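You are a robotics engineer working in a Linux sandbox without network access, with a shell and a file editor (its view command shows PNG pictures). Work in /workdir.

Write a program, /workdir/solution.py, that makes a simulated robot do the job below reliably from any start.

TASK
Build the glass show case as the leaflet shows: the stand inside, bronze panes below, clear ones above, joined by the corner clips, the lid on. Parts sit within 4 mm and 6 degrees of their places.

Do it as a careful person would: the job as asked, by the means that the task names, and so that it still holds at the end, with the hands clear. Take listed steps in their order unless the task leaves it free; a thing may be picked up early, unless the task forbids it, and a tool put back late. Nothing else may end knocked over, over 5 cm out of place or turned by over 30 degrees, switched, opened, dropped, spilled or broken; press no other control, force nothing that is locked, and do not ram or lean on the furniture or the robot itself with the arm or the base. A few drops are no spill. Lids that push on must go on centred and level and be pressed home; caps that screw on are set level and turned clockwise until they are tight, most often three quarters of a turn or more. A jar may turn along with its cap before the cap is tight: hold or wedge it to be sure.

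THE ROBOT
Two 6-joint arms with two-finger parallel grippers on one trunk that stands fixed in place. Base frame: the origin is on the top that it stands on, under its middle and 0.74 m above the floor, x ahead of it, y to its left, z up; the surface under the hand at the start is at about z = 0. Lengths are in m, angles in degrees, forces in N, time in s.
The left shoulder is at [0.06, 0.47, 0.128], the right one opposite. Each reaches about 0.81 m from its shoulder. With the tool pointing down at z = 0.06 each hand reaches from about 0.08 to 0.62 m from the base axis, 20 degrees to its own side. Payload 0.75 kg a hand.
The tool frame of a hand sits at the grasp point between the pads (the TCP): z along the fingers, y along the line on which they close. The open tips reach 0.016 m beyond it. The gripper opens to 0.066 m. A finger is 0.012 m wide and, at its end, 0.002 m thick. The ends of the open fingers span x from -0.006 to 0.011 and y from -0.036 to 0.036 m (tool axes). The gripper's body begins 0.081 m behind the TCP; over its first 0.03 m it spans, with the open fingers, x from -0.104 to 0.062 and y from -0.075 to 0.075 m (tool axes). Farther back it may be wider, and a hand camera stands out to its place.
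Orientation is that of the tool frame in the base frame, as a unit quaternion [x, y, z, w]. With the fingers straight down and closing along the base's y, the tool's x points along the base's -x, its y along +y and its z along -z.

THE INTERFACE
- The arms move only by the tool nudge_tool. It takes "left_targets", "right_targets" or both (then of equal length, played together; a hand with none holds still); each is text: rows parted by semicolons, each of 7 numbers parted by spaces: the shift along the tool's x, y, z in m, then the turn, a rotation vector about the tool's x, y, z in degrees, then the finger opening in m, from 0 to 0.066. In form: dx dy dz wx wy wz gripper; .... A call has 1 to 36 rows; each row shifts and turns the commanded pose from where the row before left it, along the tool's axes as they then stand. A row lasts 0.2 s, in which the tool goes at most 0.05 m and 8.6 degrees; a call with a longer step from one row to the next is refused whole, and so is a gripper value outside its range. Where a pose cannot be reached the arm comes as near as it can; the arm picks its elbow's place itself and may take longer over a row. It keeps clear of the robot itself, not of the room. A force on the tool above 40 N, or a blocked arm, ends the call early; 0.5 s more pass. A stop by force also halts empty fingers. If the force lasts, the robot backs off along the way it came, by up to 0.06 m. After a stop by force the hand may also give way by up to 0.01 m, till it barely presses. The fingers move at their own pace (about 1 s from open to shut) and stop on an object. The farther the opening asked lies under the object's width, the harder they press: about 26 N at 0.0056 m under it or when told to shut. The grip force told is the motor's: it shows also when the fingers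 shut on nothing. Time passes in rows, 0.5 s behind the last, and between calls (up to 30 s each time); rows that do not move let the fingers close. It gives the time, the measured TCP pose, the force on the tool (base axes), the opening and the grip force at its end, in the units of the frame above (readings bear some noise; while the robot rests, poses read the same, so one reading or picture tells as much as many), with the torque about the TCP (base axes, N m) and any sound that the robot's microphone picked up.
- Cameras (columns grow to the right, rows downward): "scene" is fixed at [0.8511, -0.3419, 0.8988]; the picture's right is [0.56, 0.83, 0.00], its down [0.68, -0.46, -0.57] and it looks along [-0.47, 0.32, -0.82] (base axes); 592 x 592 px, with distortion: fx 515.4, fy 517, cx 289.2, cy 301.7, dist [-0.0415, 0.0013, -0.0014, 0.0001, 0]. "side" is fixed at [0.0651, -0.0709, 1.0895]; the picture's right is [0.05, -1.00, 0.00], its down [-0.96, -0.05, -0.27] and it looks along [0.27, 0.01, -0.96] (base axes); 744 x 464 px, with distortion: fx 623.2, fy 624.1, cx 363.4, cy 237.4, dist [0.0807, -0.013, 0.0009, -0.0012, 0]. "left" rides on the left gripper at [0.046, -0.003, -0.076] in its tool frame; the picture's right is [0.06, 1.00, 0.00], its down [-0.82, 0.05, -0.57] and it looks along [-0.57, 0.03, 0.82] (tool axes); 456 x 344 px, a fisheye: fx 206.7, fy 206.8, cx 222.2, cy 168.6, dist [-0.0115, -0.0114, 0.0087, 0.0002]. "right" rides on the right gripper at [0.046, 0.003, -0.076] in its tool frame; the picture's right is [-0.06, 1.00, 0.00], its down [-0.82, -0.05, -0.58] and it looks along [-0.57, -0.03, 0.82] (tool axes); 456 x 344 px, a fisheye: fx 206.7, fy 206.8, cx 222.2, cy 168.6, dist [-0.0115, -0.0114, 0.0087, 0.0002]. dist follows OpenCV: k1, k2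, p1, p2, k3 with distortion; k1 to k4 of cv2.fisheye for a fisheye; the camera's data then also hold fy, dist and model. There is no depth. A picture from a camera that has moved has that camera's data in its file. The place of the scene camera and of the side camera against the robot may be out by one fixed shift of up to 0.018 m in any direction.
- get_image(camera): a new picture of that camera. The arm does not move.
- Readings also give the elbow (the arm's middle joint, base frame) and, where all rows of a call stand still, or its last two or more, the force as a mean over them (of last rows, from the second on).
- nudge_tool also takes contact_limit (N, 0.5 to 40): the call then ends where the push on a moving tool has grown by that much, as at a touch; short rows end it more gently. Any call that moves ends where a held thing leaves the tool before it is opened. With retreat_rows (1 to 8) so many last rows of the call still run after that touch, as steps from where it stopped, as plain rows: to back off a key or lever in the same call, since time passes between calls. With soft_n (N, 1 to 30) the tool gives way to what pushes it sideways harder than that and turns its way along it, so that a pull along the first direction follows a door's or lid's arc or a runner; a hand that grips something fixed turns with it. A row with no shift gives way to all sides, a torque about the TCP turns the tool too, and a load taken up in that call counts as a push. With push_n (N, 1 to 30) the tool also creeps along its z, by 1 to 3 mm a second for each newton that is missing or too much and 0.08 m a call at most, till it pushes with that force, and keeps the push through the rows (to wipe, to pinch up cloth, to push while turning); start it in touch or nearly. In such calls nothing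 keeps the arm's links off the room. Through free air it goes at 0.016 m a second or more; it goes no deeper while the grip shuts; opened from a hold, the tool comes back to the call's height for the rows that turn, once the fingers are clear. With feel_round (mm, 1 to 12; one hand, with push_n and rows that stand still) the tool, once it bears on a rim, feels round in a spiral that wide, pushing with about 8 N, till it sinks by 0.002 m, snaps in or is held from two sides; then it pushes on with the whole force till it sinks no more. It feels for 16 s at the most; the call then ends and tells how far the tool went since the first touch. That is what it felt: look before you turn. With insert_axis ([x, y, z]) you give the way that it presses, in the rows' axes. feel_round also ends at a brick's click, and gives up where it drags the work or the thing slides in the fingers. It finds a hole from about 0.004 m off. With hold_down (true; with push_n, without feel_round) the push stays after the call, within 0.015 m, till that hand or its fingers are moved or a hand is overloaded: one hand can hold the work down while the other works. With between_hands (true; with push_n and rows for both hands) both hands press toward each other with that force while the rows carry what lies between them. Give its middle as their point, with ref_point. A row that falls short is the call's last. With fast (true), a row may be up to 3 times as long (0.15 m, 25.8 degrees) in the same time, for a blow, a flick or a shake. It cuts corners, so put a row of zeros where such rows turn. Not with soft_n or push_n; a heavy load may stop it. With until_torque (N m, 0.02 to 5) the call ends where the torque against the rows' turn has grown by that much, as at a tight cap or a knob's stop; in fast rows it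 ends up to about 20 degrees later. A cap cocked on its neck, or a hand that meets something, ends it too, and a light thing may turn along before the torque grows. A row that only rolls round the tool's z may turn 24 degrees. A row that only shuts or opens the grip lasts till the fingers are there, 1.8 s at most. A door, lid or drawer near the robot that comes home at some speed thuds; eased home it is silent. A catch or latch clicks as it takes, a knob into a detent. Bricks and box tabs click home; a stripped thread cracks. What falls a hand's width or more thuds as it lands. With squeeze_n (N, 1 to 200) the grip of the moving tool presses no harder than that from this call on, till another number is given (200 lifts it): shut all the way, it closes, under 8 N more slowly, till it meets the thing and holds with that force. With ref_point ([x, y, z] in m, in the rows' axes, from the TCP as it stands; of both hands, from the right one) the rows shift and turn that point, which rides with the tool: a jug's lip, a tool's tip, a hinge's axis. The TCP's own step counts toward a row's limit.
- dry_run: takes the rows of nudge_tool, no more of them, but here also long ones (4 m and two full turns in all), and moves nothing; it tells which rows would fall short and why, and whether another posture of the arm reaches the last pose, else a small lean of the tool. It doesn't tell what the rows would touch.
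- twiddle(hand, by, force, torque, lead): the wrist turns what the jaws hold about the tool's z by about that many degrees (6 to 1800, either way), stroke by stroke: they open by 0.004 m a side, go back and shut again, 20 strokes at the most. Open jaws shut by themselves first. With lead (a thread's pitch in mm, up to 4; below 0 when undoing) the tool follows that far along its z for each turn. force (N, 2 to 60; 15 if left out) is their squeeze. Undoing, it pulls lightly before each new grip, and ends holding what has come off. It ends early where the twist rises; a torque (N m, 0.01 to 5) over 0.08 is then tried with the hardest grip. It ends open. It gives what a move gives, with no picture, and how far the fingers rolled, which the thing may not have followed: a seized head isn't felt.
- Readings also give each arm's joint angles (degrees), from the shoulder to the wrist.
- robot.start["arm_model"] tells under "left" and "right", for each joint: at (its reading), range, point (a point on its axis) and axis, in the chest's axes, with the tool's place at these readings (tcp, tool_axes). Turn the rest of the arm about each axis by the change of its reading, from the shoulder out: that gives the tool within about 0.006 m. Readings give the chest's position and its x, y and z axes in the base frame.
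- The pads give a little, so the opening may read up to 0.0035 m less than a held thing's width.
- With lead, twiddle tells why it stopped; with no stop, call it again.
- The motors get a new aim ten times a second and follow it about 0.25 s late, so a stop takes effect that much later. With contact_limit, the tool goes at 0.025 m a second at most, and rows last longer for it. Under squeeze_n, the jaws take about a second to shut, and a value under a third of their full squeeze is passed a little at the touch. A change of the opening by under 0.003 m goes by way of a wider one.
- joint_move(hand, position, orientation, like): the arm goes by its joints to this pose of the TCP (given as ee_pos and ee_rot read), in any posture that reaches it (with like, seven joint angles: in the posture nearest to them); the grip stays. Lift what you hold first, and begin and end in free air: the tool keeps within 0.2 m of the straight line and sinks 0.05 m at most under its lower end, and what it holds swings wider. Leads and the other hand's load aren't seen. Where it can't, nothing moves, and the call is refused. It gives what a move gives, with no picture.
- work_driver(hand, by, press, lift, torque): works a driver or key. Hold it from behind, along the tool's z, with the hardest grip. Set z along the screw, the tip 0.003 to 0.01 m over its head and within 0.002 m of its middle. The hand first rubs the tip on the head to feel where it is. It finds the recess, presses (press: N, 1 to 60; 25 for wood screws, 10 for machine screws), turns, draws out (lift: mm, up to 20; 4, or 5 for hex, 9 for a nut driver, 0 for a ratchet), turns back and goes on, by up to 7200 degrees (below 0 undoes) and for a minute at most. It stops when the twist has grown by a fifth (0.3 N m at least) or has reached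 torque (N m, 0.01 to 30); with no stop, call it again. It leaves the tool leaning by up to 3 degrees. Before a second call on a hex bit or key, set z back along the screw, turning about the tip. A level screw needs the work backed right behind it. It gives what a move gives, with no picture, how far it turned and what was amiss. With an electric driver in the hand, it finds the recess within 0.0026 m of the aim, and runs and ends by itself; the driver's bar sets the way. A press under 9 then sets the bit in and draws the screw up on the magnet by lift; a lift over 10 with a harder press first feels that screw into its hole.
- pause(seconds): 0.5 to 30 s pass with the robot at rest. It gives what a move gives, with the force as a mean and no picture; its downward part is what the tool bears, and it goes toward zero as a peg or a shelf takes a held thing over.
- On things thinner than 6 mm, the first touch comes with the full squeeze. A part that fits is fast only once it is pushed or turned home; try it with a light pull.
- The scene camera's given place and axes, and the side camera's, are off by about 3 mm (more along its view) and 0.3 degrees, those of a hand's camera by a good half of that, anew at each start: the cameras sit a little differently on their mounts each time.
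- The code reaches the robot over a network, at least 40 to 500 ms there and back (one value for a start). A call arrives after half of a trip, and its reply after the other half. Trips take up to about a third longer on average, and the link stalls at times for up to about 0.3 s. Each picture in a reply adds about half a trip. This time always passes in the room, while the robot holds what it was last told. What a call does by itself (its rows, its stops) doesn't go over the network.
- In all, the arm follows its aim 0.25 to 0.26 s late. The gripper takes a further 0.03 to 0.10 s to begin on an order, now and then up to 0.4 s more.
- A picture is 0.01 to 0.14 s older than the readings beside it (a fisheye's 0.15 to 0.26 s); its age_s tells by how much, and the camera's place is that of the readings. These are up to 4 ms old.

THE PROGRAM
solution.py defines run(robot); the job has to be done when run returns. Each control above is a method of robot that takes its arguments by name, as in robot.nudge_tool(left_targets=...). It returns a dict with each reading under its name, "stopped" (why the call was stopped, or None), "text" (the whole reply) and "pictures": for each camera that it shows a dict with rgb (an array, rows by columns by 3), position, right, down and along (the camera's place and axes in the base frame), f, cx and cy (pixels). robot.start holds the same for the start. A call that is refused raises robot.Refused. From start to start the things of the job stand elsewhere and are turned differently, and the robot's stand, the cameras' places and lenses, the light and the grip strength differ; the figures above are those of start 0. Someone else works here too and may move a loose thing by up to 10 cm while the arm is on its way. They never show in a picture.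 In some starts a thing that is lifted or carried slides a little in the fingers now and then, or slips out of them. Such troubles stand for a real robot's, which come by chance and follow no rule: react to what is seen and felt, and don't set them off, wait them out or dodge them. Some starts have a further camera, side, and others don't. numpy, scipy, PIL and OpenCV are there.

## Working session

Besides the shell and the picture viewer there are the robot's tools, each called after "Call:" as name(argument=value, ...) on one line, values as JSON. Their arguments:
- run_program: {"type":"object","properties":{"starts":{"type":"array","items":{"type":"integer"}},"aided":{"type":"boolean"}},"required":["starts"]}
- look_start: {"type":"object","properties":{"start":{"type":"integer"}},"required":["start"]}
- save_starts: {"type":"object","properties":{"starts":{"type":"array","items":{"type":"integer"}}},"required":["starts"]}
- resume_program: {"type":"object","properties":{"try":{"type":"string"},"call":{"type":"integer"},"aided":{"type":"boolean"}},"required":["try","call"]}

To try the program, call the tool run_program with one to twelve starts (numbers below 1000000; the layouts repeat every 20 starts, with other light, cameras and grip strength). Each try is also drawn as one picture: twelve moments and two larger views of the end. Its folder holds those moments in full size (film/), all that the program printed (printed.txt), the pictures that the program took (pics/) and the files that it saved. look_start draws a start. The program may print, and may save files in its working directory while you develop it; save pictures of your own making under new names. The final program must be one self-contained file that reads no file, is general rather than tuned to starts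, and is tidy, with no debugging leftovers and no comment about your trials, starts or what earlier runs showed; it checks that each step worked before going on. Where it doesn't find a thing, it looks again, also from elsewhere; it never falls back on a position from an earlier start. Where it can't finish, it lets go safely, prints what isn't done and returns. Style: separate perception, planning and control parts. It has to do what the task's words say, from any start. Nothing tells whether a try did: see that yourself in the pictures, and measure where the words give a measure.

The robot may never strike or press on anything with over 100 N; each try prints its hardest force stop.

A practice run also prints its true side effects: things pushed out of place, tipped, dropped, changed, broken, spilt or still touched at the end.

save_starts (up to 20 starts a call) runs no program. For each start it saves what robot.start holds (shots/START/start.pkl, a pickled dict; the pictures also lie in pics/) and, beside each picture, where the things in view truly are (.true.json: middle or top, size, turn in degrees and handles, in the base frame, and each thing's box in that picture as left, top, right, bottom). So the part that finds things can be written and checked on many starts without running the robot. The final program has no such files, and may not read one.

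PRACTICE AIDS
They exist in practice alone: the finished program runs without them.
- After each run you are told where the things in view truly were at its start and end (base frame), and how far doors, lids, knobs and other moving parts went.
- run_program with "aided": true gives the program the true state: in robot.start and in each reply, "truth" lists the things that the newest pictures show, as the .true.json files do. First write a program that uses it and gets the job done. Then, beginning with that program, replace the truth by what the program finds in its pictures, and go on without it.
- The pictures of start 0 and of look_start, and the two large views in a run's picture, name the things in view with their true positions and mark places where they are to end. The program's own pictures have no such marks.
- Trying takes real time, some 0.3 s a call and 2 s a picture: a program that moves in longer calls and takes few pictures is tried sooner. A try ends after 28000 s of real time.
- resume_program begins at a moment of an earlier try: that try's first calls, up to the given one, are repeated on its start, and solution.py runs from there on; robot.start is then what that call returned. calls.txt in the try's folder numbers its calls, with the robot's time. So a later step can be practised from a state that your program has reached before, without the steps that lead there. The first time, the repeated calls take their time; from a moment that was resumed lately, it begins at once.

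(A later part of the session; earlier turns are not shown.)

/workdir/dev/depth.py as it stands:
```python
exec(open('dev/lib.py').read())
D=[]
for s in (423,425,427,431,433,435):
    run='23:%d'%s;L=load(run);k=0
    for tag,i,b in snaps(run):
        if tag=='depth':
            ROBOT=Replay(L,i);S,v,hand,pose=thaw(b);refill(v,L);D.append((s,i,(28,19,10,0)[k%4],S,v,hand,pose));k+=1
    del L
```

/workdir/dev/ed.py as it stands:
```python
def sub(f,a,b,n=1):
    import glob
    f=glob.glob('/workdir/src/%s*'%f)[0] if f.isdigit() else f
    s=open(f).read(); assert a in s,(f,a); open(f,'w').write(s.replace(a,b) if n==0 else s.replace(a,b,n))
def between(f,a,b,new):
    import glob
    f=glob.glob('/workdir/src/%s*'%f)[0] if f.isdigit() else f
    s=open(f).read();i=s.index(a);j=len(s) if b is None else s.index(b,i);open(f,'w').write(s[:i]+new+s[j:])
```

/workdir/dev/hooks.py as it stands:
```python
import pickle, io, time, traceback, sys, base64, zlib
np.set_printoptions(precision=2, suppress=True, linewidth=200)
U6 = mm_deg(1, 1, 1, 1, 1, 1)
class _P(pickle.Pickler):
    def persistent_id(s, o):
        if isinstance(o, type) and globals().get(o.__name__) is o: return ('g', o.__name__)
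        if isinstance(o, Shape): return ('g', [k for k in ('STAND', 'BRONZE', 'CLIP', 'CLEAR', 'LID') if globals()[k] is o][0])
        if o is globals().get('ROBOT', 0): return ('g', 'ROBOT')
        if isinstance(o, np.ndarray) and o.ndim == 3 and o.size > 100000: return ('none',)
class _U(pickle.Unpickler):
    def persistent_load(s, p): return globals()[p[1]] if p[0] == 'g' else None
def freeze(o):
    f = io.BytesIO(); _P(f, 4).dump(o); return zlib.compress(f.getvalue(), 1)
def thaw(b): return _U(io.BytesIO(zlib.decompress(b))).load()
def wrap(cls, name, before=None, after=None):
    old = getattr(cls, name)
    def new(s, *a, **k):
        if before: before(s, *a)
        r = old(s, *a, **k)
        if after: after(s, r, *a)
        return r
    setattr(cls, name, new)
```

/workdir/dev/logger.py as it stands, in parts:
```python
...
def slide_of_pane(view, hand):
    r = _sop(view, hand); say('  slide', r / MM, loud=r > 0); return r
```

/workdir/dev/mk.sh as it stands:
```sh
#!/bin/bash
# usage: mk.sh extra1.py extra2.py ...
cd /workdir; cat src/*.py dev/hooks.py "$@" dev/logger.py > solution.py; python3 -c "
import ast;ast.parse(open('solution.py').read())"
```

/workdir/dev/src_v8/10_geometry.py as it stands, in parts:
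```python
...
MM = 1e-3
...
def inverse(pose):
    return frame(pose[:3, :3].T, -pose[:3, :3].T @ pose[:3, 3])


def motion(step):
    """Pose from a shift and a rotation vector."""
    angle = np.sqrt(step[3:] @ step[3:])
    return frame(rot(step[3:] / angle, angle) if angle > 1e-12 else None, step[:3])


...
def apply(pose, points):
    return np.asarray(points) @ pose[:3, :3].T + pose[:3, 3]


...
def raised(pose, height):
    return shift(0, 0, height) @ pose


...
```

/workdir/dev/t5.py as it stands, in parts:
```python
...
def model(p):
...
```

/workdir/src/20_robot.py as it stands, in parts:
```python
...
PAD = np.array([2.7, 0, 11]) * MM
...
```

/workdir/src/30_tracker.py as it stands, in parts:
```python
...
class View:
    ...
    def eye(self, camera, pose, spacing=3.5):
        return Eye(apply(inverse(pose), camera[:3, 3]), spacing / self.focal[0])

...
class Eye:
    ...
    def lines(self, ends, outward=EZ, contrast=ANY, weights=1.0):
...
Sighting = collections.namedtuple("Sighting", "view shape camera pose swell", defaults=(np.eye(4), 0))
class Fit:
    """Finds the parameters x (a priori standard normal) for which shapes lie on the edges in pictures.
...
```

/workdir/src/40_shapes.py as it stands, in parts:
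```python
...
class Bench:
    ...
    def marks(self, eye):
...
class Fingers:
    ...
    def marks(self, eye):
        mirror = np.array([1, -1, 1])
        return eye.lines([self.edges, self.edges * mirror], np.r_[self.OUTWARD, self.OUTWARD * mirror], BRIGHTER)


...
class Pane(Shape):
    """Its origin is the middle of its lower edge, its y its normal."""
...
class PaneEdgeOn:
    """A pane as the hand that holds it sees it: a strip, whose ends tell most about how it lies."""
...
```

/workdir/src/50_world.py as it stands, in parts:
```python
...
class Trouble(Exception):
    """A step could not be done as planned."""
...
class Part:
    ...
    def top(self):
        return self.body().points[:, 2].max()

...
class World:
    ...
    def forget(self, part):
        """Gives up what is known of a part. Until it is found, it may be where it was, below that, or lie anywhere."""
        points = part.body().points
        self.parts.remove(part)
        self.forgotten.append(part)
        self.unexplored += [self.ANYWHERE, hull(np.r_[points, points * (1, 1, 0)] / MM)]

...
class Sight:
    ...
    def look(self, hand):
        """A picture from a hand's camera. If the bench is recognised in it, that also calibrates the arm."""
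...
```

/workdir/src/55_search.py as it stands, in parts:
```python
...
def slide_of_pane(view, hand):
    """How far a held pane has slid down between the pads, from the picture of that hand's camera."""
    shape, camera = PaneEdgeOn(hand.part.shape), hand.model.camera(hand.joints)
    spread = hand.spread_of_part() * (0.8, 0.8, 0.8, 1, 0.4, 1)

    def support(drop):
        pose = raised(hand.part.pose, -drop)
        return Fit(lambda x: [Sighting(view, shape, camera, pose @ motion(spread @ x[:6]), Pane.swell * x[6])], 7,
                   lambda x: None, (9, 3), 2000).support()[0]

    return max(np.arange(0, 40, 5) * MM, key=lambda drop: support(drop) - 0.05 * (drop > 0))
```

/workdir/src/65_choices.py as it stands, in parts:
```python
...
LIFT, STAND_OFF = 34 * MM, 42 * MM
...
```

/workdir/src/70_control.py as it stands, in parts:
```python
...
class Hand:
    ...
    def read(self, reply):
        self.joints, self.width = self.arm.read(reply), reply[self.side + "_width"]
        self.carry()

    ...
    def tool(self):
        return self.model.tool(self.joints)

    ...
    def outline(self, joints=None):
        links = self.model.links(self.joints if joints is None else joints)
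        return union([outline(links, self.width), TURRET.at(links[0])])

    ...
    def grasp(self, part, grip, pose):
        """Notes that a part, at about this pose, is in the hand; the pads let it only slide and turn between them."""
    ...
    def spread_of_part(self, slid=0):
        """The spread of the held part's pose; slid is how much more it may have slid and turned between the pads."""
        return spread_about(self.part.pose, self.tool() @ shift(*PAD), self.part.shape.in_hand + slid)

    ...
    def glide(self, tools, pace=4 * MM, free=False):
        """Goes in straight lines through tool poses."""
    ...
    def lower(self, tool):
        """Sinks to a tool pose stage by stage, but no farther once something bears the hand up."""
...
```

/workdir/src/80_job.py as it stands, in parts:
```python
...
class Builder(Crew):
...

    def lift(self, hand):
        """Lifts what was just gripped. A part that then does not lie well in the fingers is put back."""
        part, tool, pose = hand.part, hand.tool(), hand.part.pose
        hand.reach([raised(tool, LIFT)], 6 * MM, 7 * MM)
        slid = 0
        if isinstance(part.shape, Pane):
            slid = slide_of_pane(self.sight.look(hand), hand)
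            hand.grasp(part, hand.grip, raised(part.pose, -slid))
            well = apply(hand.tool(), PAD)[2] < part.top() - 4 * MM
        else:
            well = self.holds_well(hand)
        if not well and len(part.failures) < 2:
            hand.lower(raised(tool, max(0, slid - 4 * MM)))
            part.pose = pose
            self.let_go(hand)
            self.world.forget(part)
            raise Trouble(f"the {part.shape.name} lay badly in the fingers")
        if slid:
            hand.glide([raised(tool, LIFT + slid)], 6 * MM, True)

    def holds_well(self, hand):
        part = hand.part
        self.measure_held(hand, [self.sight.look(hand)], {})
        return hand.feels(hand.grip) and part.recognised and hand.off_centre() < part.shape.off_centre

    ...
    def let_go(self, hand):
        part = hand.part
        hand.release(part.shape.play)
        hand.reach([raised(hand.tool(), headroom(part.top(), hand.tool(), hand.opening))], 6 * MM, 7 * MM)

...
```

```bash
cd /workdir; cat > /tmp/a.py <<'E'
exec(open('dev/depth.py').read())
for s,i,d,S,v,hand,pose in D:
    hand.td=(apply(inverse(hand.hold),PAD)[2]/MM-77)
    hand.grasp(hand.part,hand.grip,raised(hand.tool()@hand.hold,hand.td*MM))
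drops=np.arange(0,40,5)
for sp,W,reach in eval(sys.argv[1]):
    PaneEdgeOn.marks=lambda self,eye: self.pane.marks(eye) + eye.outline(eye.lines(self.ENDS, weights=W), self.pane.body)
    T=[];td=[]
    for s,i,d,S,view,hand,pose in D:
        shape, camera = PaneEdgeOn(hand.part.shape), hand.model.camera(hand.joints)
        spread = hand.spread_of_part() * sp
        def support(drop):
            pose = raised(hand.part.pose, -drop)
            return Fit(lambda x: [Sighting(view, shape, camera, pose @ motion(spread @ x[:6]), Pane.swell * x[6])], 7, lambda x: None, reach, 2000).support()[0]
        T.append([support(x*MM) for x in drops]);td.append(hand.td)
    T=np.array(T);td=np.array(td)
    for m in (.02,.035,.05):
        est=drops[(T-m*(drops>0)).argmax(1)];e=est-td
        print(sp,W,reach,m,'bad',[(int(round(a)),int(b)) for a,b in zip(td,est) if abs(a-b)>7.5 and not (a<12 and b==0)],'missed10',((abs(td-9)<4)&(est==0)).sum(),flush=True)
E
(python3 /tmp/a.py "[((.8,.8,.8,1,.4,1),7,(9,3)),((.8,.8,.8,1,.3,1),7,(9,3)),((.6,1,.6,1,.3,1),7,(9,3)),((.6,1,.6,1,.3,1),10,(9,3))]" & python3 /tmp/a.py "[((.6,1,.6,1,.2,1),7,(7,3)),((.8,1.3,.6,1.3,.3,1.3),7,(9,3)),((.8,1,.6,1,.3,1),5,(9,3)),((1,1,.6,1,.4,1),10,(9,3))]"; wait)
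```

```text
(0.6, 1, 0.6, 1, 0.2, 1) 7 (7, 3) 0.02 bad [(19, 5), (18, 5), (-1, 15)] missed10 8
(0.6, 1, 0.6, 1, 0.2, 1) 7 (7, 3) 0.035 bad [(19, 5), (18, 5), (-1, 15), (19, 0)] missed10 10
(0.6, 1, 0.6, 1, 0.2, 1) 7 (7, 3) 0.05 bad [(19, 5), (18, 0), (-1, 15), (19, 0), (19, 0)] missed10 11
(0.8, 0.8, 0.8, 1, 0.4, 1) 7 (9, 3) 0.02 bad [(19, 5), (-1, 15), (27, 15)] missed10 8
(0.8, 0.8, 0.8, 1, 0.4, 1) 7 (9, 3) 0.035 bad [(19, 5), (-1, 15), (19, 0), (27, 15)] missed10 11
(0.8, 0.8, 0.8, 1, 0.4, 1) 7 (9, 3) 0.05 bad [(19, 5), (18, 0), (19, 0), (27, 15)] missed10 13
(0.8, 1.3, 0.6, 1.3, 0.3, 1.3) 7 (9, 3) 0.02 bad [(10, 20), (19, 5), (18, 5), (-1, 15), (27, 15)] missed10 6
(0.8, 1.3, 0.6, 1.3, 0.3, 1.3) 7 (9, 3) 0.035 bad [(19, 5), (18, 0), (-1, 15), (27, 15)] missed10 9
(0.8, 1.3, 0.6, 1.3, 0.3, 1.3) 7 (9, 3) 0.05 bad [(19, 5), (18, 0), (-1, 15), (27, 15)] missed10 14
(0.8, 0.8, 0.8, 1, 0.3, 1) 7 (9, 3) 0.02 bad [(19, 5), (-1, 15), (27, 5)] missed10 8
(0.8, 0.8, 0.8, 1, 0.3, 1) 7 (9, 3) 0.035 bad [(19, 5), (-1, 15), (27, 5), (19, 0)] missed10 11
(0.8, 0.8, 0.8, 1, 0.3, 1) 7 (9, 3) 0.05 bad [(19, 5), (18, 0), (27, 5), (19, 0)] missed10 13
(0.8, 1, 0.6, 1, 0.3, 1) 5 (9, 3) 0.02 bad [(10, 20), (19, 5), (18, 5), (-1, 15)] missed10 7
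(0.8, 1, 0.6, 1, 0.3, 1) 5 (9, 3) 0.035 bad [(19, 5), (18, 0), (-1, 15)] missed10 11
(0.8, 1, 0.6, 1, 0.3, 1) 5 (9, 3) 0.05 bad [(19, 5), (18, 0), (-1, 15), (19, 0)] missed10 14
(0.6, 1, 0.6, 1, 0.3, 1) 7 (9, 3) 0.02 bad [(10, 20), (19, 5), (18, 5), (-1, 15)] missed10 6
(0.6, 1, 0.6, 1, 0.3, 1) 7 (9, 3) 0.035 bad [(10, 20), (19, 5), (18, 0), (-1, 15), (19, 0)] missed10 10
(0.6, 1, 0.6, 1, 0.3, 1) 7 (9, 3) 0.05 bad [(10, 20), (19, 5), (18, 0), (-1, 15), (19, 0), (19, 0)] missed10 11
(1, 1, 0.6, 1, 0.4, 1) 10 (9, 3) 0.02 bad [(19, 5), (18, 5), (-1, 15), (27, 15)] missed10 5
(1, 1, 0.6, 1, 0.4, 1) 10 (9, 3) 0.035 bad [(19, 5), (18, 0), (-1, 15), (27, 15)] missed10 11
(1, 1, 0.6, 1, 0.4, 1) 10 (9, 3) 0.05 bad [(19, 5), (18, 0), (27, 15)] missed10 15
(0.6, 1, 0.6, 1, 0.3, 1) 10 (9, 3) 0.02 bad [(10, 20), (19, 5), (18, 5), (-1, 15)] missed10 4
(0.6, 1, 0.6, 1, 0.3, 1) 10 (9, 3) 0.035 bad [(10, 20), (19, 5), (18, 0), (-1, 15)] missed10 8
(0.6, 1, 0.6, 1, 0.3, 1) 10 (9, 3) 0.05 bad [(10, 20), (19, 5), (18, 0), (-1, 15), (19, 0)] missed10 11
```

```bash
cd /workdir; cat > /tmp/e.py <<'E'
exec(open('dev/ed.py').read())
sub('55','0.05 * (drop > 0)','0.03 * (drop > 0)')
between('80','    def lift(self, hand):','    def holds_well(','''    def lift(self, hand):
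        """Lifts what was just gripped. A part that then does not lie well in the fingers is put back."""
        part, tool, pose = hand.part, hand.tool(), hand.part.pose
        hand.reach([raised(tool, LIFT)], 6 * MM, 7 * MM)
        if isinstance(part.shape, Pane):
            slid = slide_of_pane(self.sight.look(hand), hand)
            hand.grasp(part, hand.grip, raised(part.pose, -slid))
            if apply(hand.tool(), PAD)[2] > part.top() - 4 * MM and len(part.failures) < 2:
                self.put_back(hand, raised(tool, slid - 4 * MM), pose)
            hand.glide([raised(tool, LIFT + max(slid, 18 * MM))], 7 * MM, True)
        elif not self.holds_well(hand) and len(part.failures) < 2:
            self.put_back(hand, tool, pose)

    def put_back(self, hand, tool, pose):
        part = hand.part
        hand.lower(tool)
        part.pose = pose
        self.let_go(hand)
        self.world.forget(part)
        raise Trouble(f"the {part.shape.name} lay badly in the fingers")

''')
E
python3 /tmp/e.py; python3 dev/unused.py; sed -n 1,60p dev/monte.py
```

```text
unused []
entry ['attempt']
entry ['attempt']
max line 141 over130 6 lines 2444
triple blanks []
# usage: monte.py a b : random layouts, planning only
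exec(open('dev/lib.py').read())
class R: pass
ROBOT=None
Trouble.__init__=Exception.__init__
def layout(seed):
    g=np.random.default_rng(seed);r=R();n=[0,5,3,3,3][seed%5];r.start=start_of(n)
    B=thaw(BLANK[n]) if n in BLANK else None
    if B is None:
        B=Builder(r);pl=[t for t in truth_of(n) if t['name']=='case plinth'][0]['centre'];base=shift(-pl[0],-pl[1],0);B.world.base=base
        for h in B.hands: h.model.rough_base=base;h.robot=None
        B.sight.robot=None;B.world.unexplored=[];BLANK[n]=freeze(B)
    for shape,mean,sd in [(LID,(55,-395),(35,35)),(STAND,(172,345),(45,62))]+[(CLIP,(30,350),(62,62))]*4:
        while True:
            x,y=g.normal(mean,sd)*MM;on=ground_under(np.array([x,y,0]))>0
            k=0 if shape is LID or g.random()<(.93 if on else .5) else g.choice([1,1,1,1,1,2] if shape is STAND else [1,2,3])
            pose=settled(shape,shift(x,y,0)@turn(EZ,g.uniform(0,7))@shape.rests[k])
            tilt=np.degrees(np.arccos(min(1,pose[2,:3]@shape.rests[k][2,:3])))
            if tilt<(12 if shape is LID else 1) and shape.solid.at(pose).gaps(B.world.known()).min()>3*MM and shape.solid.at(pose).gaps(block(*BENCH.BOARD)).min()>-.5*MM: break
        B.world.parts.append(Part(shape,pose))
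    return B
BLANK={}
def desc(p): return '%s (%d,%d,%d) rest %d'%(p.shape.name,*p.pose[:3,3]/MM,p.rest())
def simulate(seed):
    B=layout(seed);t0=time.time();steps=[]
    while (shape:=B.world.next_shape()) is not None and len(steps)<16:
        if not shape.rests:
            p=B.world.spare(shape)[0];p.pose=p.place=B.world.open_places(shape)[0];p.racked=False;continue
        t1=time.time();p,t=B.plan(shape)
        if os.environ.get('V'): print(desc(p),t.cost,t.final,None if t.hand is None else (round(t.grip.width/MM),(t.goal[:3,3]/MM).round()),'%.0fs'%(time.time()-t1),flush=True)
        if t.hand is None:
            steps.append('DEAD '+desc(p)+' near '+str([desc(o)+' gap %d'%(o.body().gaps(p.body()).min()/MM) for o in B.world.lying_near(p,.03) if o.body().gaps(p.body()).min()<.03])+' left %d'%len(B.world.spare(shape)));break
        steps.append(p.shape.name[0]+('' if t.final else '~')+('%.0f'%t.cost if t.cost>5 else ''))
        p.pose=t.goal
        if t.final: p.place=max((t.goal@w for w in p.shape.twins),key=lambda q:round(q[2,2],1));p.pose=p.place
    print(seed,'%.0fs'%(time.time()-t0),*steps,flush=True)
if __name__=='__main__':
    for seed in (range(int(sys.argv[1]),int(sys.argv[2])) if len(sys.argv)==3 else map(int,sys.argv[2:])): simulate(seed)
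```

```bash
cd /workdir; dev/mk.sh; cp -r src dev/src_v9
```

```text
(no output)
```

Call:
run_program(starts=[414,406,362,340,352,368,419,435,441,445,447,458], aided=true)

```text
start 414: the program ran to its end; ended at 1312 s after 517 calls; force stops 0; side effects: none; picture: runs/024_start414/film.png
truly, at the start (base frame, m): display stand middle [0.465, 0.348, 0.049], turned -154.0 degrees; case lid middle [0.347, -0.443, 0.037], turned 176.0 degrees; bronze pane middle [0.31, 0.125, 0.07], turned -90.0 degrees; clear pane middle [0.31, -0.225, 0.07], turned -90.0 degrees; corner clip middle [0.355, 0.322, 0.031], turned 176.0 degrees; bronze pane middle [0.352, 0.125, 0.07], turned -90.0 degrees; clear pane middle [0.352, -0.225, 0.07], turned -90.0 degrees; corner clip middle [0.293, 0.271, 0.031], turned -34.0 degrees; bronze pane middle [0.394, 0.125, 0.07], turned -90.0 degrees; clear pane middle [0.394, -0.225, 0.07], turned -90.0 degrees; corner clip middle [0.396, 0.372, 0.031], turned -137.0 degrees; bronze pane middle [0.436, 0.125, 0.07], turned -90.0 degrees; clear pane middle [0.436, -0.225, 0.07], turned -90.0 degrees; corner clip middle [0.408, 0.243, 0.031], turned 157.0 degrees; case plinth middle [0.305, -0.05, 0.029], turned -90.0 degrees; show case job board middle [0.335, -0.05, 0.016], turned -90.0 degrees
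truly, at the end (base frame, m): display stand middle [0.305, -0.05, 0.061], turned 176.0 degrees; case lid middle [0.307, -0.049, 0.26], turned 180.0 degrees; bronze pane middle [0.305, -0.111, 0.082], turned -180.0 degrees; clear pane middle [0.367, -0.049, 0.193], turned -90.0 degrees; corner clip middle [0.252, 0.004, 0.137], turned 90.0 degrees; bronze pane middle [0.366, -0.049, 0.082], turned -90.0 degrees; clear pane middle [0.305, 0.012, 0.193], turned -180.0 degrees; corner clip middle [0.357, 0.004, 0.137], turned 0.0 degrees; bronze pane middle [0.244, -0.05, 0.082], turned -90.0 degrees; clear pane middle [0.245, -0.051, 0.193], turned 90.0 degrees; corner clip middle [0.358, -0.102, 0.137], turned -90.0 degrees; bronze pane middle [0.305, 0.012, 0.082], turned 0.0 degrees; clear pane middle [0.306, -0.111, 0.193], turned -180.0 degrees; corner clip middle [0.253, -0.103, 0.137], turned -180.0 degrees; show case leaflet middle [0.61, -0.38, 0.133], turned -90.0 degrees; case plinth middle [0.305, -0.05, 0.029], turned -90.0 degrees
322   slide 30.0
Setback: the clear pane lay badly in the fingers.
The show case is built.
calls 517 real 2690 in calls 1885

start 406: the program ran to its end; ended at 898 s after 382 calls; force stops 0; side effects: none; picture: runs/024_start406/film.png
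truly, at the start (base frame, m): display stand middle [0.43, 0.455, 0.019], turned 178.0 degrees; case lid middle [0.335, -0.414, 0.037], turned -177.0 degrees; bronze pane middle [0.31, 0.175, 0.07], turned -90.0 degrees; clear pane middle [0.31, -0.175, 0.07], turned -90.0 degrees; corner clip middle [0.263, 0.402, 0.031], turned -24.0 degrees; bronze pane middle [0.352, 0.175, 0.07], turned -90.0 degrees; clear pane middle [0.352, -0.175, 0.07], turned -90.0 degrees; corner clip middle [0.267, 0.343, 0.031], turned -167.0 degrees; bronze pane middle [0.394, 0.175, 0.07], turned -90.0 degrees; clear pane middle [0.394, -0.175, 0.07], turned -90.0 degrees; corner clip middle [0.333, 0.419, 0.031], turned -50.0 degrees; bronze pane middle [0.436, 0.175, 0.07], turned -90.0 degrees; clear pane middle [0.436, -0.175, 0.07], turned -90.0 degrees; corner clip middle [0.334, 0.331, 0.031], turned -52.0 degrees; case plinth middle [0.305, 0.0, 0.029], turned -90.0 degrees; show case job board middle [0.335, 0.0, 0.016], turned -90.0 degrees
truly, at the end (base frame, m): display stand middle [0.305, 0.0, 0.061], turned 66.0 degrees; case lid middle [0.335, -0.414, 0.037], turned -177.0 degrees; bronze pane middle [0.304, -0.061, 0.082], turned 0.0 degrees; clear pane middle [0.31, -0.175, 0.07], turned -90.0 degrees; corner clip middle [0.252, 0.052, 0.138], turned 90.0 degrees; bronze pane middle [0.243, 0.0, 0.082], turned 90.0 degrees; clear pane middle [0.436, -0.171, 0.07], turned -90.0 degrees; corner clip middle [0.357, 0.052, 0.138], turned 0.0 degrees; bronze pane middle [0.304, 0.061, 0.082], turned 0.0 degrees; clear pane middle [0.305, -0.061, 0.193], turned -180.0 degrees; corner clip middle [0.357, -0.052, 0.138], turned -90.0 degrees; bronze pane middle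 [0.365, 0.0, 0.082], turned -90.0 degrees; clear pane middle [0.244, 0.0, 0.193], turned -90.0 degrees; corner clip middle [0.252, -0.052, 0.137], turned 179.0 degrees; show case leaflet middle [0.61, -0.33, 0.133], turned -90.0 degrees
57   slide 5.0
Setback: there is no free way for the right arm.
Setback: there is no free way for the right arm.
Setback: there is no free way for the right arm.
Setback: there is no free way for the right arm.
Setback: there is no free way for the right arm.
Setback: there is no free way for the right arm.
Setback: there is no free way for the right arm.
Setback: there is no free way for the right arm.
Setback: there is no free way for the right arm.
Setback: there is no free way for the right arm.
Setback: there is no free way for the right arm.
Setback: there is no free way for the right arm.
Setback: there is no free way for the right arm.
Setback: there is no free way for the right arm.
Setback: there is no free way for the right arm.
Setback: there is no free way for the right arm.
Setback: there is no free way for the right arm.
Setback: there is no free way for the right arm.
Setback: there is no free way for the right arm.
Setback: there is no free way for the right arm.
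Setback: there is no free way for the right arm.
Setback: there is no free way for the right arm.
Setback: there is no free way for the right arm.
Setback: there is no free way for the right arm.
Giving up: too many steps have failed.
Not built in: 2 x clear pane, 1 x lid.
calls 382 real 1929 in calls 1275

start 362: the program ran to its end; ended at 1583 s after 598 calls; force stops 0; side effects: none; picture: runs/024_start362/film.png
truly, at the start (base frame, m): display stand middle [0.499, 0.326, 0.049], turned -139.0 degrees; case lid middle [0.325, -0.379, 0.037], turned 57.0 degrees; bronze pane middle [0.31, 0.175, 0.07], turned -90.0 degrees; clear pane middle [0.31, -0.175, 0.07], turned -90.0 degrees; corner clip middle [0.309, 0.406, 0.031], turned 150.0 degrees; bronze pane middle [0.352, 0.175, 0.07], turned -90.0 degrees; clear pane middle [0.352, -0.175, 0.07], turned -90.0 degrees; corner clip middle [0.29, 0.303, 0.031], turned 177.0 degrees; bronze pane middle [0.394, 0.175, 0.07], turned -90.0 degrees; clear pane middle [0.394, -0.175, 0.07], turned -90.0 degrees; corner clip middle [0.393, 0.444, 0.008], turned 158.0 degrees; bronze pane middle [0.436, 0.175, 0.07], turned -90.0 degrees; clear pane middle [0.436, -0.175, 0.07], turned -90.0 degrees; corner clip middle [0.403, 0.357, 0.031], turned -133.0 degrees; case plinth middle [0.305, 0.0, 0.029], turned -90.0 degrees; show case job board middle [0.335, 0.0, 0.016], turned -90.0 degrees
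truly, at the end (base frame, m): display stand middle [0.306, -0.001, 0.061], turned -167.0 degrees; case lid middle [0.325, -0.379, 0.037], turned 57.0 degrees; bronze pane middle [0.245, 0.0, 0.082], turned -90.0 degrees; clear pane middle [0.244, -0.002, 0.193], turned -90.0 degrees; corner clip middle [0.253, -0.054, 0.137], turned -180.0 degrees; bronze pane middle [0.305, -0.062, 0.082], turned -180.0 degrees; clear pane middle [0.311, -0.174, 0.07], turned -90.0 degrees; corner clip middle [0.253, 0.052, 0.138], turned 90.0 degrees; bronze pane middle [0.306, 0.06, 0.082], turned 0.0 degrees; clear pane middle [0.394, -0.175, 0.07], turned -90.0 degrees; corner clip middle [0.358, -0.054, 0.138], turned -90.0 degrees; bronze pane middle [0.367, 0.0, 0.082], turned -90.0 degrees; clear pane middle [0.306, -0.063, 0.193], turned 180.0 degrees; corner clip middle [0.358, 0.052, 0.138], turned 0.0 degrees; show case leaflet middle [0.61, -0.33, 0.133], turned -90.0 degrees
Setback: there is no free way for the left arm.
Setback: the bronze pane would not go in.
Setback: there is no free way for the right arm.
Setback: there is no free way for the right arm.
Setback: there is no free way for the right arm.
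Setback: there is no free way for the right arm.
Setback: there is no free way for the right arm.
Setback: there is no free way for the right arm.
Setback: there is no free way for the right arm.
Setback: there is no free way for the right arm.
Setback: there is no free way for the right arm.
Setback: there is no free way for the right arm.
Setback: there is no free way for the right arm.
Setback: there is no free way for the right arm.
Setback: there is no free way for the right arm.
Setback: there is no free way for the right arm.
Setback: there is no free way for the right arm.
Setback: there is no free way for the right arm.
Setback: there is no free way for the right arm.
Setback: there is no free way for the right arm.
Setback: there is no free way for the right arm.
Setback: there is no free way for the right arm.
Setback: there is no free way for the right arm.
Setback: there is no free way for the right arm.
Giving up: too many steps have failed.
Not built in: 2 x clear pane, 1 x lid.
calls 598 real 3074 in calls 2127

start 340: the program ran to its end; ended at 979 s after 412 calls; force stops 0; side effects: none; picture: runs/024_start340/film.png
truly, at the start (base frame, m): display stand middle [0.545, 0.352, 0.019], turned 83.0 degrees; case lid middle [0.364, -0.406, 0.037], turned -104.0 degrees; bronze pane middle [0.31, 0.175, 0.07], turned -90.0 degrees; clear pane middle [0.31, -0.175, 0.07], turned -90.0 degrees; corner clip middle [0.347, 0.368, 0.031], turned 16.0 degrees; bronze pane middle [0.352, 0.175, 0.07], turned -90.0 degrees; clear pane middle [0.352, -0.175, 0.07], turned -90.0 degrees; corner clip middle [0.307, 0.288, 0.031], turned 73.0 degrees; bronze pane middle [0.394, 0.175, 0.07], turned -90.0 degrees; clear pane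 middle [0.394, -0.175, 0.07], turned -90.0 degrees; corner clip middle [0.425, 0.382, 0.031], turned 103.0 degrees; bronze pane middle [0.436, 0.175, 0.07], turned -90.0 degrees; clear pane middle [0.436, -0.175, 0.07], turned -90.0 degrees; corner clip middle [0.389, 0.309, 0.031], turned -12.0 degrees; case plinth middle [0.305, 0.0, 0.029], turned -90.0 degrees; show case job board middle [0.335, 0.0, 0.016], turned -90.0 degrees
truly, at the end (base frame, m): display stand middle [0.305, 0.0, 0.061], turned 57.0 degrees; case lid middle [0.364, -0.406, 0.037], turned -104.0 degrees; bronze pane middle [0.306, -0.061, 0.082], turned 0.0 degrees; clear pane middle [0.244, 0.003, 0.193], turned -90.0 degrees; corner clip middle [0.357, 0.056, 0.138], turned 1.0 degrees; bronze pane middle [0.366, 0.001, 0.082], turned -90.0 degrees; clear pane middle [0.31, -0.174, 0.07], turned -90.0 degrees; corner clip middle [0.253, 0.055, 0.138], turned 90.0 degrees; bronze pane middle [0.244, 0.0, 0.082], turned 90.0 degrees; clear pane middle [0.394, -0.175, 0.07], turned -90.0 degrees; corner clip middle [0.358, -0.052, 0.138], turned -90.0 degrees; bronze pane middle [0.304, 0.063, 0.082], turned 0.0 degrees; clear pane middle [0.305, -0.061, 0.193], turned -180.0 degrees; corner clip middle [0.253, -0.053, 0.137], turned -180.0 degrees; show case leaflet middle [0.61, -0.33, 0.133], turned -90.0 degrees
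Setback: there is no free way for the right arm.
Setback: there is no free way for the right arm.
Setback: there is no free way for the right arm.
Setback: there is no free way for the right arm.
Setback: there is no free way for the right arm.
Setback: there is no free way for the right arm.
Setback: there is no free way for the right arm.
Setback: there is no free way for the right arm.
Setback: there is no free way for the right arm.
Setback: there is no free way for the right arm.
Setback: there is no free way for the right arm.
Setback: there is no free way for the right arm.
Setback: there is no free way for the right arm.
Setback: there is no free way for the right arm.
Setback: there is no free way for the right arm.
Setback: there is no free way for the right arm.
Setback: there is no free way for the right arm.
Setback: there is no free way for the right arm.
Setback: there is no free way for the right arm.
Setback: there is no free way for the right arm.
Setback: there is no free way for the right arm.
Setback: there is no free way for the right arm.
Setback: there is no free way for the right arm.
Setback: there is no free way for the right arm.
Giving up: too many steps have failed.
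Not built in: 2 x clear pane, 1 x lid.
calls 412 real 2041 in calls 1337

start 352: the program ran to its end; ended at 1226 s after 487 calls; force stops 0; side effects: none; picture: runs/024_start352/film.png
truly, at the start (base frame, m): display stand middle [0.535, 0.374, 0.034], turned -126.0 degrees; case lid middle [0.382, -0.412, 0.037], turned 113.0 degrees; bronze pane middle [0.31, 0.175, 0.07], turned -90.0 degrees; clear pane middle [0.31, -0.175, 0.07], turned -90.0 degrees; corner clip middle [0.315, 0.399, 0.031], turned 103.0 degrees; bronze pane middle [0.352, 0.175, 0.07], turned -90.0 degrees; clear pane middle [0.352, -0.175, 0.07], turned -90.0 degrees; corner clip middle [0.291, 0.3, 0.031], turned 137.0 degrees; bronze pane middle [0.394, 0.175, 0.07], turned -90.0 degrees; clear pane middle [0.394, -0.175, 0.07], turned -90.0 degrees; corner clip middle [0.364, 0.414, 0.031], turned 15.0 degrees; bronze pane middle [0.436, 0.175, 0.07], turned -90.0 degrees; clear pane middle [0.436, -0.175, 0.07], turned -90.0 degrees; corner clip middle [0.385, 0.295, 0.031], turned -180.0 degrees; case plinth middle [0.305, 0.0, 0.029], turned -90.0 degrees; show case job board middle [0.335, 0.0, 0.016], turned -90.0 degrees
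truly, at the end (base frame, m): display stand middle [0.305, 0.0, 0.061], turned -66.0 degrees; case lid middle [0.304, 0.0, 0.26], turned 89.0 degrees; bronze pane middle [0.244, 0.0, 0.082], turned -90.0 degrees; clear pane middle [0.306, 0.061, 0.193], turned 0.0 degrees; corner clip middle [0.358, -0.053, 0.137], turned -90.0 degrees; bronze pane middle [0.366, -0.001, 0.082], turned -90.0 degrees; clear pane middle [0.244, 0.001, 0.193], turned 90.0 degrees; corner clip middle [0.253, 0.053, 0.137], turned 90.0 degrees; bronze pane middle [0.305, 0.061, 0.082], turned -180.0 degrees; clear pane middle [0.305, -0.061, 0.193], turned 180.0 degrees; corner clip middle [0.358, 0.052, 0.137], turned 0.0 degrees; bronze pane middle [0.305, -0.061, 0.082], turned 0.0 degrees; clear pane middle [0.366, -0.001, 0.193], turned -90.0 degrees; corner clip middle [0.252, -0.053, 0.137], turned 180.0 degrees; show case leaflet middle [0.61, -0.33, 0.133], turned -90.0 degrees
Setback: there is no free way for the left arm.
The show case is built.
calls 487 real 2587 in calls 1758

start 368: the program ran to its end; ended at 1261 s after 517 calls; force stops 0; side effects: none; picture: runs/024_start368/film.png
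truly, at the start (base frame, m): display stand middle [0.445, 0.239, 0.049], turned -21.0 degrees; case lid middle [0.342, -0.467, 0.037], turned -144.0 degrees; bronze pane middle [0.26, 0.125, 0.07], turned -90.0 degrees; clear pane middle [0.26, -0.225, 0.07], turned -90.0 degrees; corner clip middle [0.223, 0.323, 0.031], turned 51.0 degrees; bronze pane middle [0.302, 0.125, 0.07], turned -90.0 degrees; clear pane middle [0.302, -0.225, 0.07], turned -90.0 degrees; corner clip middle [0.266, 0.254, 0.031], turned 100.0 degrees; bronze pane middle [0.344, 0.125, 0.07], turned -90.0 degrees; clear pane middle [0.344, -0.225, 0.07], turned -90.0 degrees; corner clip middle [0.294, 0.412, 0.008], turned -169.0 degrees; bronze pane middle [0.386, 0.125, 0.07], turned -90.0 degrees; clear pane middle [0.386, -0.225, 0.07], turned -90.0 degrees; corner clip middle [0.345, 0.29, 0.031], turned -28.0 degrees; case plinth middle [0.255, -0.05, 0.029], turned -90.0 degrees; show case job board middle [0.285, -0.05, 0.016], turned -90.0 degrees
truly, at the end (base frame, m): display stand middle [0.256, -0.05, 0.061], turned 55.0 degrees; case lid middle [0.256, -0.049, 0.26], turned -90.0 degrees; bronze pane middle [0.255, -0.111, 0.082], turned -180.0 degrees; clear pane middle [0.255, 0.012, 0.193], turned -180.0 degrees; corner clip middle [0.308, 0.003, 0.137], turned 0.0 degrees; bronze pane middle [0.316, -0.049, 0.082], turned -90.0 degrees; clear pane middle [0.255, -0.111, 0.193], turned -180.0 degrees; corner clip middle [0.203, 0.003, 0.137], turned 90.0 degrees; bronze pane middle [0.255, 0.012, 0.082], turned -180.0 degrees; clear pane middle [0.195, -0.05, 0.193], turned 90.0 degrees; corner clip middle [0.308, -0.102, 0.137], turned -90.0 degrees; bronze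 pane middle [0.194, -0.05, 0.082], turned -90.0 degrees; clear pane middle [0.317, -0.049, 0.193], turned 90.0 degrees; show case leaflet middle [0.56, -0.38, 0.133], turned -90.0 degrees; case plinth middle [0.255, -0.05, 0.029], turned -90.0 degrees
Setback: the right arm: stopped in row 7 (right hand): the held thing left the tool; the commanded pose is now the measured one.
The show case is built.
calls 517 real 2531 in calls 1727

start 419: the program ran to its end; ended at 1276 s after 592 calls; force stops 0; side effects: none; picture: runs/024_start419/film.png
truly, at the start (base frame, m): display stand middle [0.47, 0.348, 0.034], turned -51.0 degrees; case lid middle [0.292, -0.464, 0.037], turned 142.0 degrees; bronze pane middle [0.26, 0.125, 0.07], turned -90.0 degrees; clear pane middle [0.26, -0.225, 0.07], turned -90.0 degrees; corner clip middle [0.214, 0.33, 0.031], turned -32.0 degrees; bronze pane middle [0.302, 0.125, 0.07], turned -90.0 degrees; clear pane middle [0.302, -0.225, 0.07], turned -90.0 degrees; corner clip middle [0.292, 0.225, 0.031], turned -80.0 degrees; bronze pane middle [0.344, 0.125, 0.07], turned -90.0 degrees; clear pane middle [0.344, -0.225, 0.07], turned -90.0 degrees; corner clip middle [0.314, 0.408, 0.016], turned -70.0 degrees; bronze pane middle [0.386, 0.125, 0.07], turned -90.0 degrees; clear pane middle [0.386, -0.225, 0.07], turned -90.0 degrees; corner clip middle [0.335, 0.245, 0.031], turned -180.0 degrees; case plinth middle [0.255, -0.05, 0.029], turned -90.0 degrees; show case job board middle [0.285, -0.05, 0.016], turned -90.0 degrees
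truly, at the end (base frame, m): display stand middle [0.255, -0.05, 0.061], turned -138.0 degrees; case lid middle [0.256, -0.049, 0.26], turned -90.0 degrees; bronze pane middle [0.255, -0.112, 0.082], turned 180.0 degrees; clear pane middle [0.317, -0.05, 0.193], turned -90.0 degrees; corner clip middle [0.202, 0.003, 0.137], turned 90.0 degrees; bronze pane middle [0.316, -0.05, 0.082], turned -90.0 degrees; clear pane middle [0.254, -0.111, 0.193], turned 0.0 degrees; corner clip middle [0.202, -0.103, 0.137], turned 180.0 degrees; bronze pane middle [0.256, 0.011, 0.082], turned 180.0 degrees; clear pane middle [0.194, -0.049, 0.193], turned 90.0 degrees; corner clip middle [0.308, 0.003, 0.137], turned 0.0 degrees; bronze pane middle [0.194, -0.05, 0.082], turned -90.0 degrees; clear pane middle [0.255, 0.011, 0.193], turned 180.0 degrees; corner clip middle [0.307, -0.104, 0.137], turned -90.0 degrees; show case leaflet middle [0.561, -0.401, 0.133], turned -90.0 degrees; case plinth middle [0.255, -0.05, 0.029], turned -90.0 degrees
Setback: the clip has slid in the fingers.
The show case is built.
calls 592 real 2719 in calls 1933

start 435: the program ran to its end; ended at 1225 s after 523 calls; force stops 0; side effects: none; picture: runs/024_start435/film.png
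truly, at the start (base frame, m): display stand middle [0.449, 0.269, 0.049], turned -121.0 degrees; case lid middle [0.318, -0.461, 0.037], turned 8.0 degrees; bronze pane middle [0.26, 0.125, 0.07], turned -90.0 degrees; clear pane middle [0.26, -0.225, 0.07], turned -90.0 degrees; corner clip middle [0.206, 0.347, 0.031], turned 112.0 degrees; bronze pane middle [0.302, 0.125, 0.07], turned -90.0 degrees; clear pane middle [0.302, -0.225, 0.07], turned -90.0 degrees; corner clip middle [0.266, 0.269, 0.031], turned 36.0 degrees; bronze pane middle [0.344, 0.125, 0.07], turned -90.0 degrees; clear pane middle [0.344, -0.225, 0.07], turned -90.0 degrees; corner clip middle [0.362, 0.295, 0.031], turned 13.0 degrees; bronze pane middle [0.386, 0.125, 0.07], turned -90.0 degrees; clear pane middle [0.386, -0.225, 0.07], turned -90.0 degrees; corner clip middle [0.346, 0.234, 0.031], turned 17.0 degrees; show case leaflet middle [0.565, -0.388, 0.133], turned -91.0 degrees
truly, at the end (base frame, m): display stand middle [0.255, -0.05, 0.061], turned -121.0 degrees; case lid middle [0.255, -0.048, 0.26], turned 0.0 degrees; bronze pane middle [0.255, -0.111, 0.082], turned -180.0 degrees; clear pane middle [0.317, -0.049, 0.193], turned -90.0 degrees; corner clip middle [0.202, -0.102, 0.137], turned 180.0 degrees; bronze pane middle [0.194, -0.049, 0.082], turned -90.0 degrees; clear pane middle [0.194, -0.048, 0.193], turned 90.0 degrees; corner clip middle [0.309, 0.005, 0.138], turned 0.0 degrees; bronze pane middle [0.256, 0.013, 0.082], turned -180.0 degrees; clear pane middle [0.257, -0.11, 0.193], turned -180.0 degrees; corner clip middle [0.202, 0.005, 0.137], turned 90.0 degrees; bronze pane middle [0.317, -0.05, 0.082], turned -90.0 degrees; clear pane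 middle [0.254, 0.013, 0.193], turned -180.0 degrees; corner clip middle [0.309, -0.102, 0.137], turned -90.0 degrees; show case leaflet middle [0.565, -0.388, 0.133], turned -91.0 degrees; case plinth middle [0.255, -0.05, 0.029], turned -90.0 degrees
The show case is built.
calls 523 real 2581 in calls 1832

start 441: the program ran to its end; ended at 1113 s after 494 calls; force stops 0; side effects: none; picture: runs/024_start441/film.png
truly, at the start (base frame, m): display stand middle [0.382, 0.41, 0.019], turned -172.0 degrees; case lid middle [0.307, -0.423, 0.037], turned -4.0 degrees; bronze pane middle [0.26, 0.125, 0.07], turned -90.0 degrees; clear pane middle [0.26, -0.225, 0.07], turned -90.0 degrees; corner clip middle [0.182, 0.337, 0.031], turned 101.0 degrees; bronze pane middle [0.302, 0.125, 0.07], turned -90.0 degrees; clear pane middle [0.302, -0.225, 0.07], turned -90.0 degrees; corner clip middle [0.229, 0.251, 0.031], turned -44.0 degrees; bronze pane middle [0.344, 0.125, 0.07], turned -90.0 degrees; clear pane middle [0.344, -0.225, 0.07], turned -90.0 degrees; corner clip middle [0.339, 0.406, 0.014], turned 151.0 degrees; bronze pane middle [0.386, 0.125, 0.07], turned -90.0 degrees; clear pane middle [0.386, -0.225, 0.07], turned -90.0 degrees; corner clip middle [0.335, 0.245, 0.031], turned 180.0 degrees; case plinth middle [0.255, -0.05, 0.029], turned -90.0 degrees; show case job board middle [0.285, -0.05, 0.016], turned -90.0 degrees
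truly, at the end (base frame, m): display stand middle [0.255, -0.05, 0.061], turned 105.0 degrees; case lid middle [0.255, -0.048, 0.26], turned -180.0 degrees; bronze pane middle [0.255, -0.11, 0.082], turned -180.0 degrees; clear pane middle [0.257, 0.013, 0.193], turned 180.0 degrees; corner clip middle [0.202, 0.005, 0.137], turned 90.0 degrees; bronze pane middle [0.194, -0.049, 0.082], turned -90.0 degrees; clear pane middle [0.317, -0.048, 0.193], turned -90.0 degrees; corner clip middle [0.309, 0.005, 0.137], turned 0.0 degrees; bronze pane middle [0.254, 0.013, 0.082], turned -180.0 degrees; clear pane middle [0.257, -0.11, 0.193], turned -180.0 degrees; corner clip middle [0.309, -0.102, 0.137], turned -90.0 degrees; bronze pane middle [0.317, -0.049, 0.082], turned -90.0 degrees; clear pane middle [0.194, -0.049, 0.193], turned 90.0 degrees; corner clip middle [0.202, -0.102, 0.137], turned 180.0 degrees; show case leaflet middle [0.56, -0.38, 0.133], turned -90.0 degrees; case plinth middle [0.255, -0.049, 0.029], turned -90.0 degrees
Setback: the clip lay badly in the fingers.
The show case is built.
calls 494 real 2374 in calls 1576

start 445: the program ran to its end; ended at 1142 s after 498 calls; force stops 0; side effects: none; picture: runs/024_start445/film.png
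truly, at the start (base frame, m): display stand middle [0.463, 0.333, 0.049], turned 15.0 degrees; case lid middle [0.327, -0.413, 0.037], turned 145.0 degrees; bronze pane middle [0.31, 0.125, 0.07], turned -90.0 degrees; clear pane middle [0.31, -0.225, 0.07], turned -90.0 degrees; corner clip middle [0.242, 0.296, 0.031], turned -112.0 degrees; bronze pane middle [0.352, 0.125, 0.07], turned -90.0 degrees; clear pane middle [0.352, -0.225, 0.07], turned -90.0 degrees; corner clip middle [0.223, 0.229, 0.031], turned -81.0 degrees; bronze pane middle [0.394, 0.125, 0.07], turned -90.0 degrees; clear pane middle [0.394, -0.225, 0.07], turned -90.0 degrees; corner clip middle [0.33, 0.372, 0.031], turned -167.0 degrees; bronze pane middle [0.436, 0.125, 0.07], turned -90.0 degrees; clear pane middle [0.436, -0.225, 0.07], turned -90.0 degrees; corner clip middle [0.376, 0.265, 0.031], turned 75.0 degrees; case plinth middle [0.305, -0.05, 0.029], turned -90.0 degrees; show case job board middle [0.335, -0.05, 0.016], turned -90.0 degrees
truly, at the end (base frame, m): display stand middle [0.305, -0.05, 0.061], turned -46.0 degrees; case lid middle [0.307, -0.05, 0.26], turned 90.0 degrees; bronze pane middle [0.305, -0.112, 0.082], turned -180.0 degrees; clear pane middle [0.305, 0.013, 0.193], turned -180.0 degrees; corner clip middle [0.253, 0.005, 0.137], turned 90.0 degrees; bronze pane middle [0.244, -0.05, 0.082], turned -90.0 degrees; clear pane middle [0.367, -0.05, 0.193], turned -90.0 degrees; corner clip middle [0.253, -0.104, 0.137], turned 180.0 degrees; bronze pane middle [0.305, 0.012, 0.082], turned 0.0 degrees; clear pane middle [0.305, -0.112, 0.193], turned -180.0 degrees; corner clip middle [0.359, -0.104, 0.137], turned -90.0 degrees; bronze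 pane middle [0.367, -0.049, 0.082], turned -90.0 degrees; clear pane middle [0.245, -0.049, 0.193], turned -90.0 degrees; corner clip middle [0.358, 0.005, 0.137], turned 0.0 degrees; show case leaflet middle [0.61, -0.38, 0.133], turned -90.0 degrees; case plinth middle [0.305, -0.05, 0.029], turned -90.0 degrees
The show case is built.
calls 498 real 2411 in calls 1662

start 447: the program ran to its end; ended at 1247 s after 568 calls; force stops 0; side effects: none; picture: runs/024_start447/film.png
truly, at the start (base frame, m): display stand middle [0.432, 0.163, 0.049], turned -61.0 degrees; case lid middle [0.313, -0.44, 0.037], turned 106.0 degrees; bronze pane middle [0.26, 0.125, 0.07], turned -90.0 degrees; clear pane middle [0.26, -0.225, 0.07], turned -90.0 degrees; corner clip middle [0.248, 0.304, 0.031], turned 16.0 degrees; bronze pane middle [0.302, 0.125, 0.07], turned -90.0 degrees; clear pane middle [0.302, -0.225, 0.07], turned -90.0 degrees; corner clip middle [0.213, 0.172, 0.031], turned 0.0 degrees; bronze pane middle [0.344, 0.125, 0.07], turned -90.0 degrees; clear pane middle [0.344, -0.225, 0.07], turned -90.0 degrees; corner clip middle [0.348, 0.287, 0.031], turned 4.0 degrees; bronze pane middle [0.386, 0.125, 0.07], turned -90.0 degrees; clear pane middle [0.386, -0.225, 0.07], turned -90.0 degrees; corner clip middle [0.335, 0.245, 0.031], turned -180.0 degrees; case plinth middle [0.255, -0.05, 0.029], turned -90.0 degrees; show case job board middle [0.285, -0.05, 0.016], turned -90.0 degrees
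truly, at the end (base frame, m): display stand middle [0.255, -0.051, 0.061], turned 86.0 degrees; case lid middle [0.257, -0.05, 0.26], turned 90.0 degrees; bronze pane middle [0.255, -0.111, 0.082], turned -180.0 degrees; clear pane middle [0.256, 0.012, 0.193], turned -180.0 degrees; corner clip middle [0.309, 0.005, 0.137], turned 0.0 degrees; bronze pane middle [0.194, -0.05, 0.082], turned -90.0 degrees; clear pane middle [0.194, -0.05, 0.193], turned 90.0 degrees; corner clip middle [0.309, -0.103, 0.137], turned -90.0 degrees; bronze pane middle [0.255, 0.012, 0.082], turned 0.0 degrees; clear pane middle [0.254, -0.111, 0.193], turned -180.0 degrees; corner clip middle [0.202, 0.004, 0.138], turned 90.0 degrees; bronze pane middle [0.317, -0.05, 0.082], turned -90.0 degrees; clear pane middle [0.318, -0.049, 0.193], turned -90.0 degrees; corner clip middle [0.202, -0.103, 0.137], turned -180.0 degrees; show case leaflet middle [0.568, -0.354, 0.133], turned -90.0 degrees; case plinth middle [0.255, -0.05, 0.029], turned -90.0 degrees
The show case is built.
calls 568 real 2726 in calls 1887

start 458: the program ran to its end; ended at 1214 s after 504 calls; force stops 0; side effects: none; picture: runs/024_start458/film.png
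truly, at the start (base frame, m): display stand middle [0.488, 0.284, 0.034], turned 33.0 degrees; case lid middle [0.357, -0.432, 0.037], turned -9.0 degrees; bronze pane middle [0.26, 0.125, 0.07], turned -90.0 degrees; clear pane middle [0.26, -0.225, 0.07], turned -90.0 degrees; corner clip middle [0.291, 0.329, 0.031], turned -70.0 degrees; bronze pane middle [0.302, 0.125, 0.07], turned -90.0 degrees; clear pane middle [0.302, -0.225, 0.07], turned -90.0 degrees; corner clip middle [0.245, 0.24, 0.031], turned -100.0 degrees; bronze pane middle [0.344, 0.125, 0.07], turned -90.0 degrees; clear pane middle [0.344, -0.225, 0.07], turned -90.0 degrees; corner clip middle [0.35, 0.272, 0.031], turned -75.0 degrees; bronze pane middle [0.386, 0.125, 0.07], turned -90.0 degrees; clear pane middle [0.386, -0.225, 0.07], turned -90.0 degrees; corner clip middle [0.356, 0.218, 0.031], turned -65.0 degrees; case plinth middle [0.255, -0.05, 0.029], turned -90.0 degrees; show case job board middle [0.285, -0.05, 0.016], turned -90.0 degrees
truly, at the end (base frame, m): display stand middle [0.255, -0.05, 0.061], turned -27.0 degrees; case lid middle [0.255, -0.05, 0.26], turned 180.0 degrees; bronze pane middle [0.255, -0.112, 0.082], turned -180.0 degrees; clear pane middle [0.316, -0.052, 0.193], turned -90.0 degrees; corner clip middle [0.202, 0.003, 0.137], turned 90.0 degrees; bronze pane middle [0.316, -0.05, 0.082], turned -90.0 degrees; clear pane middle [0.194, -0.051, 0.193], turned 90.0 degrees; corner clip middle [0.202, -0.104, 0.137], turned 180.0 degrees; bronze pane middle [0.255, 0.011, 0.082], turned -180.0 degrees; clear pane middle [0.255, -0.112, 0.193], turned -180.0 degrees; corner clip middle [0.308, -0.104, 0.137], turned -90.0 degrees; bronze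 pane middle [0.194, -0.05, 0.082], turned -90.0 degrees; clear pane middle [0.256, 0.011, 0.193], turned 180.0 degrees; corner clip middle [0.307, 0.003, 0.137], turned 0.0 degrees; show case leaflet middle [0.563, -0.377, 0.133], turned -91.0 degrees; case plinth middle [0.255, -0.05, 0.029], turned -90.0 degrees
58   slide 5.0
The show case is built.
calls 504 real 2455 in calls 1786
```

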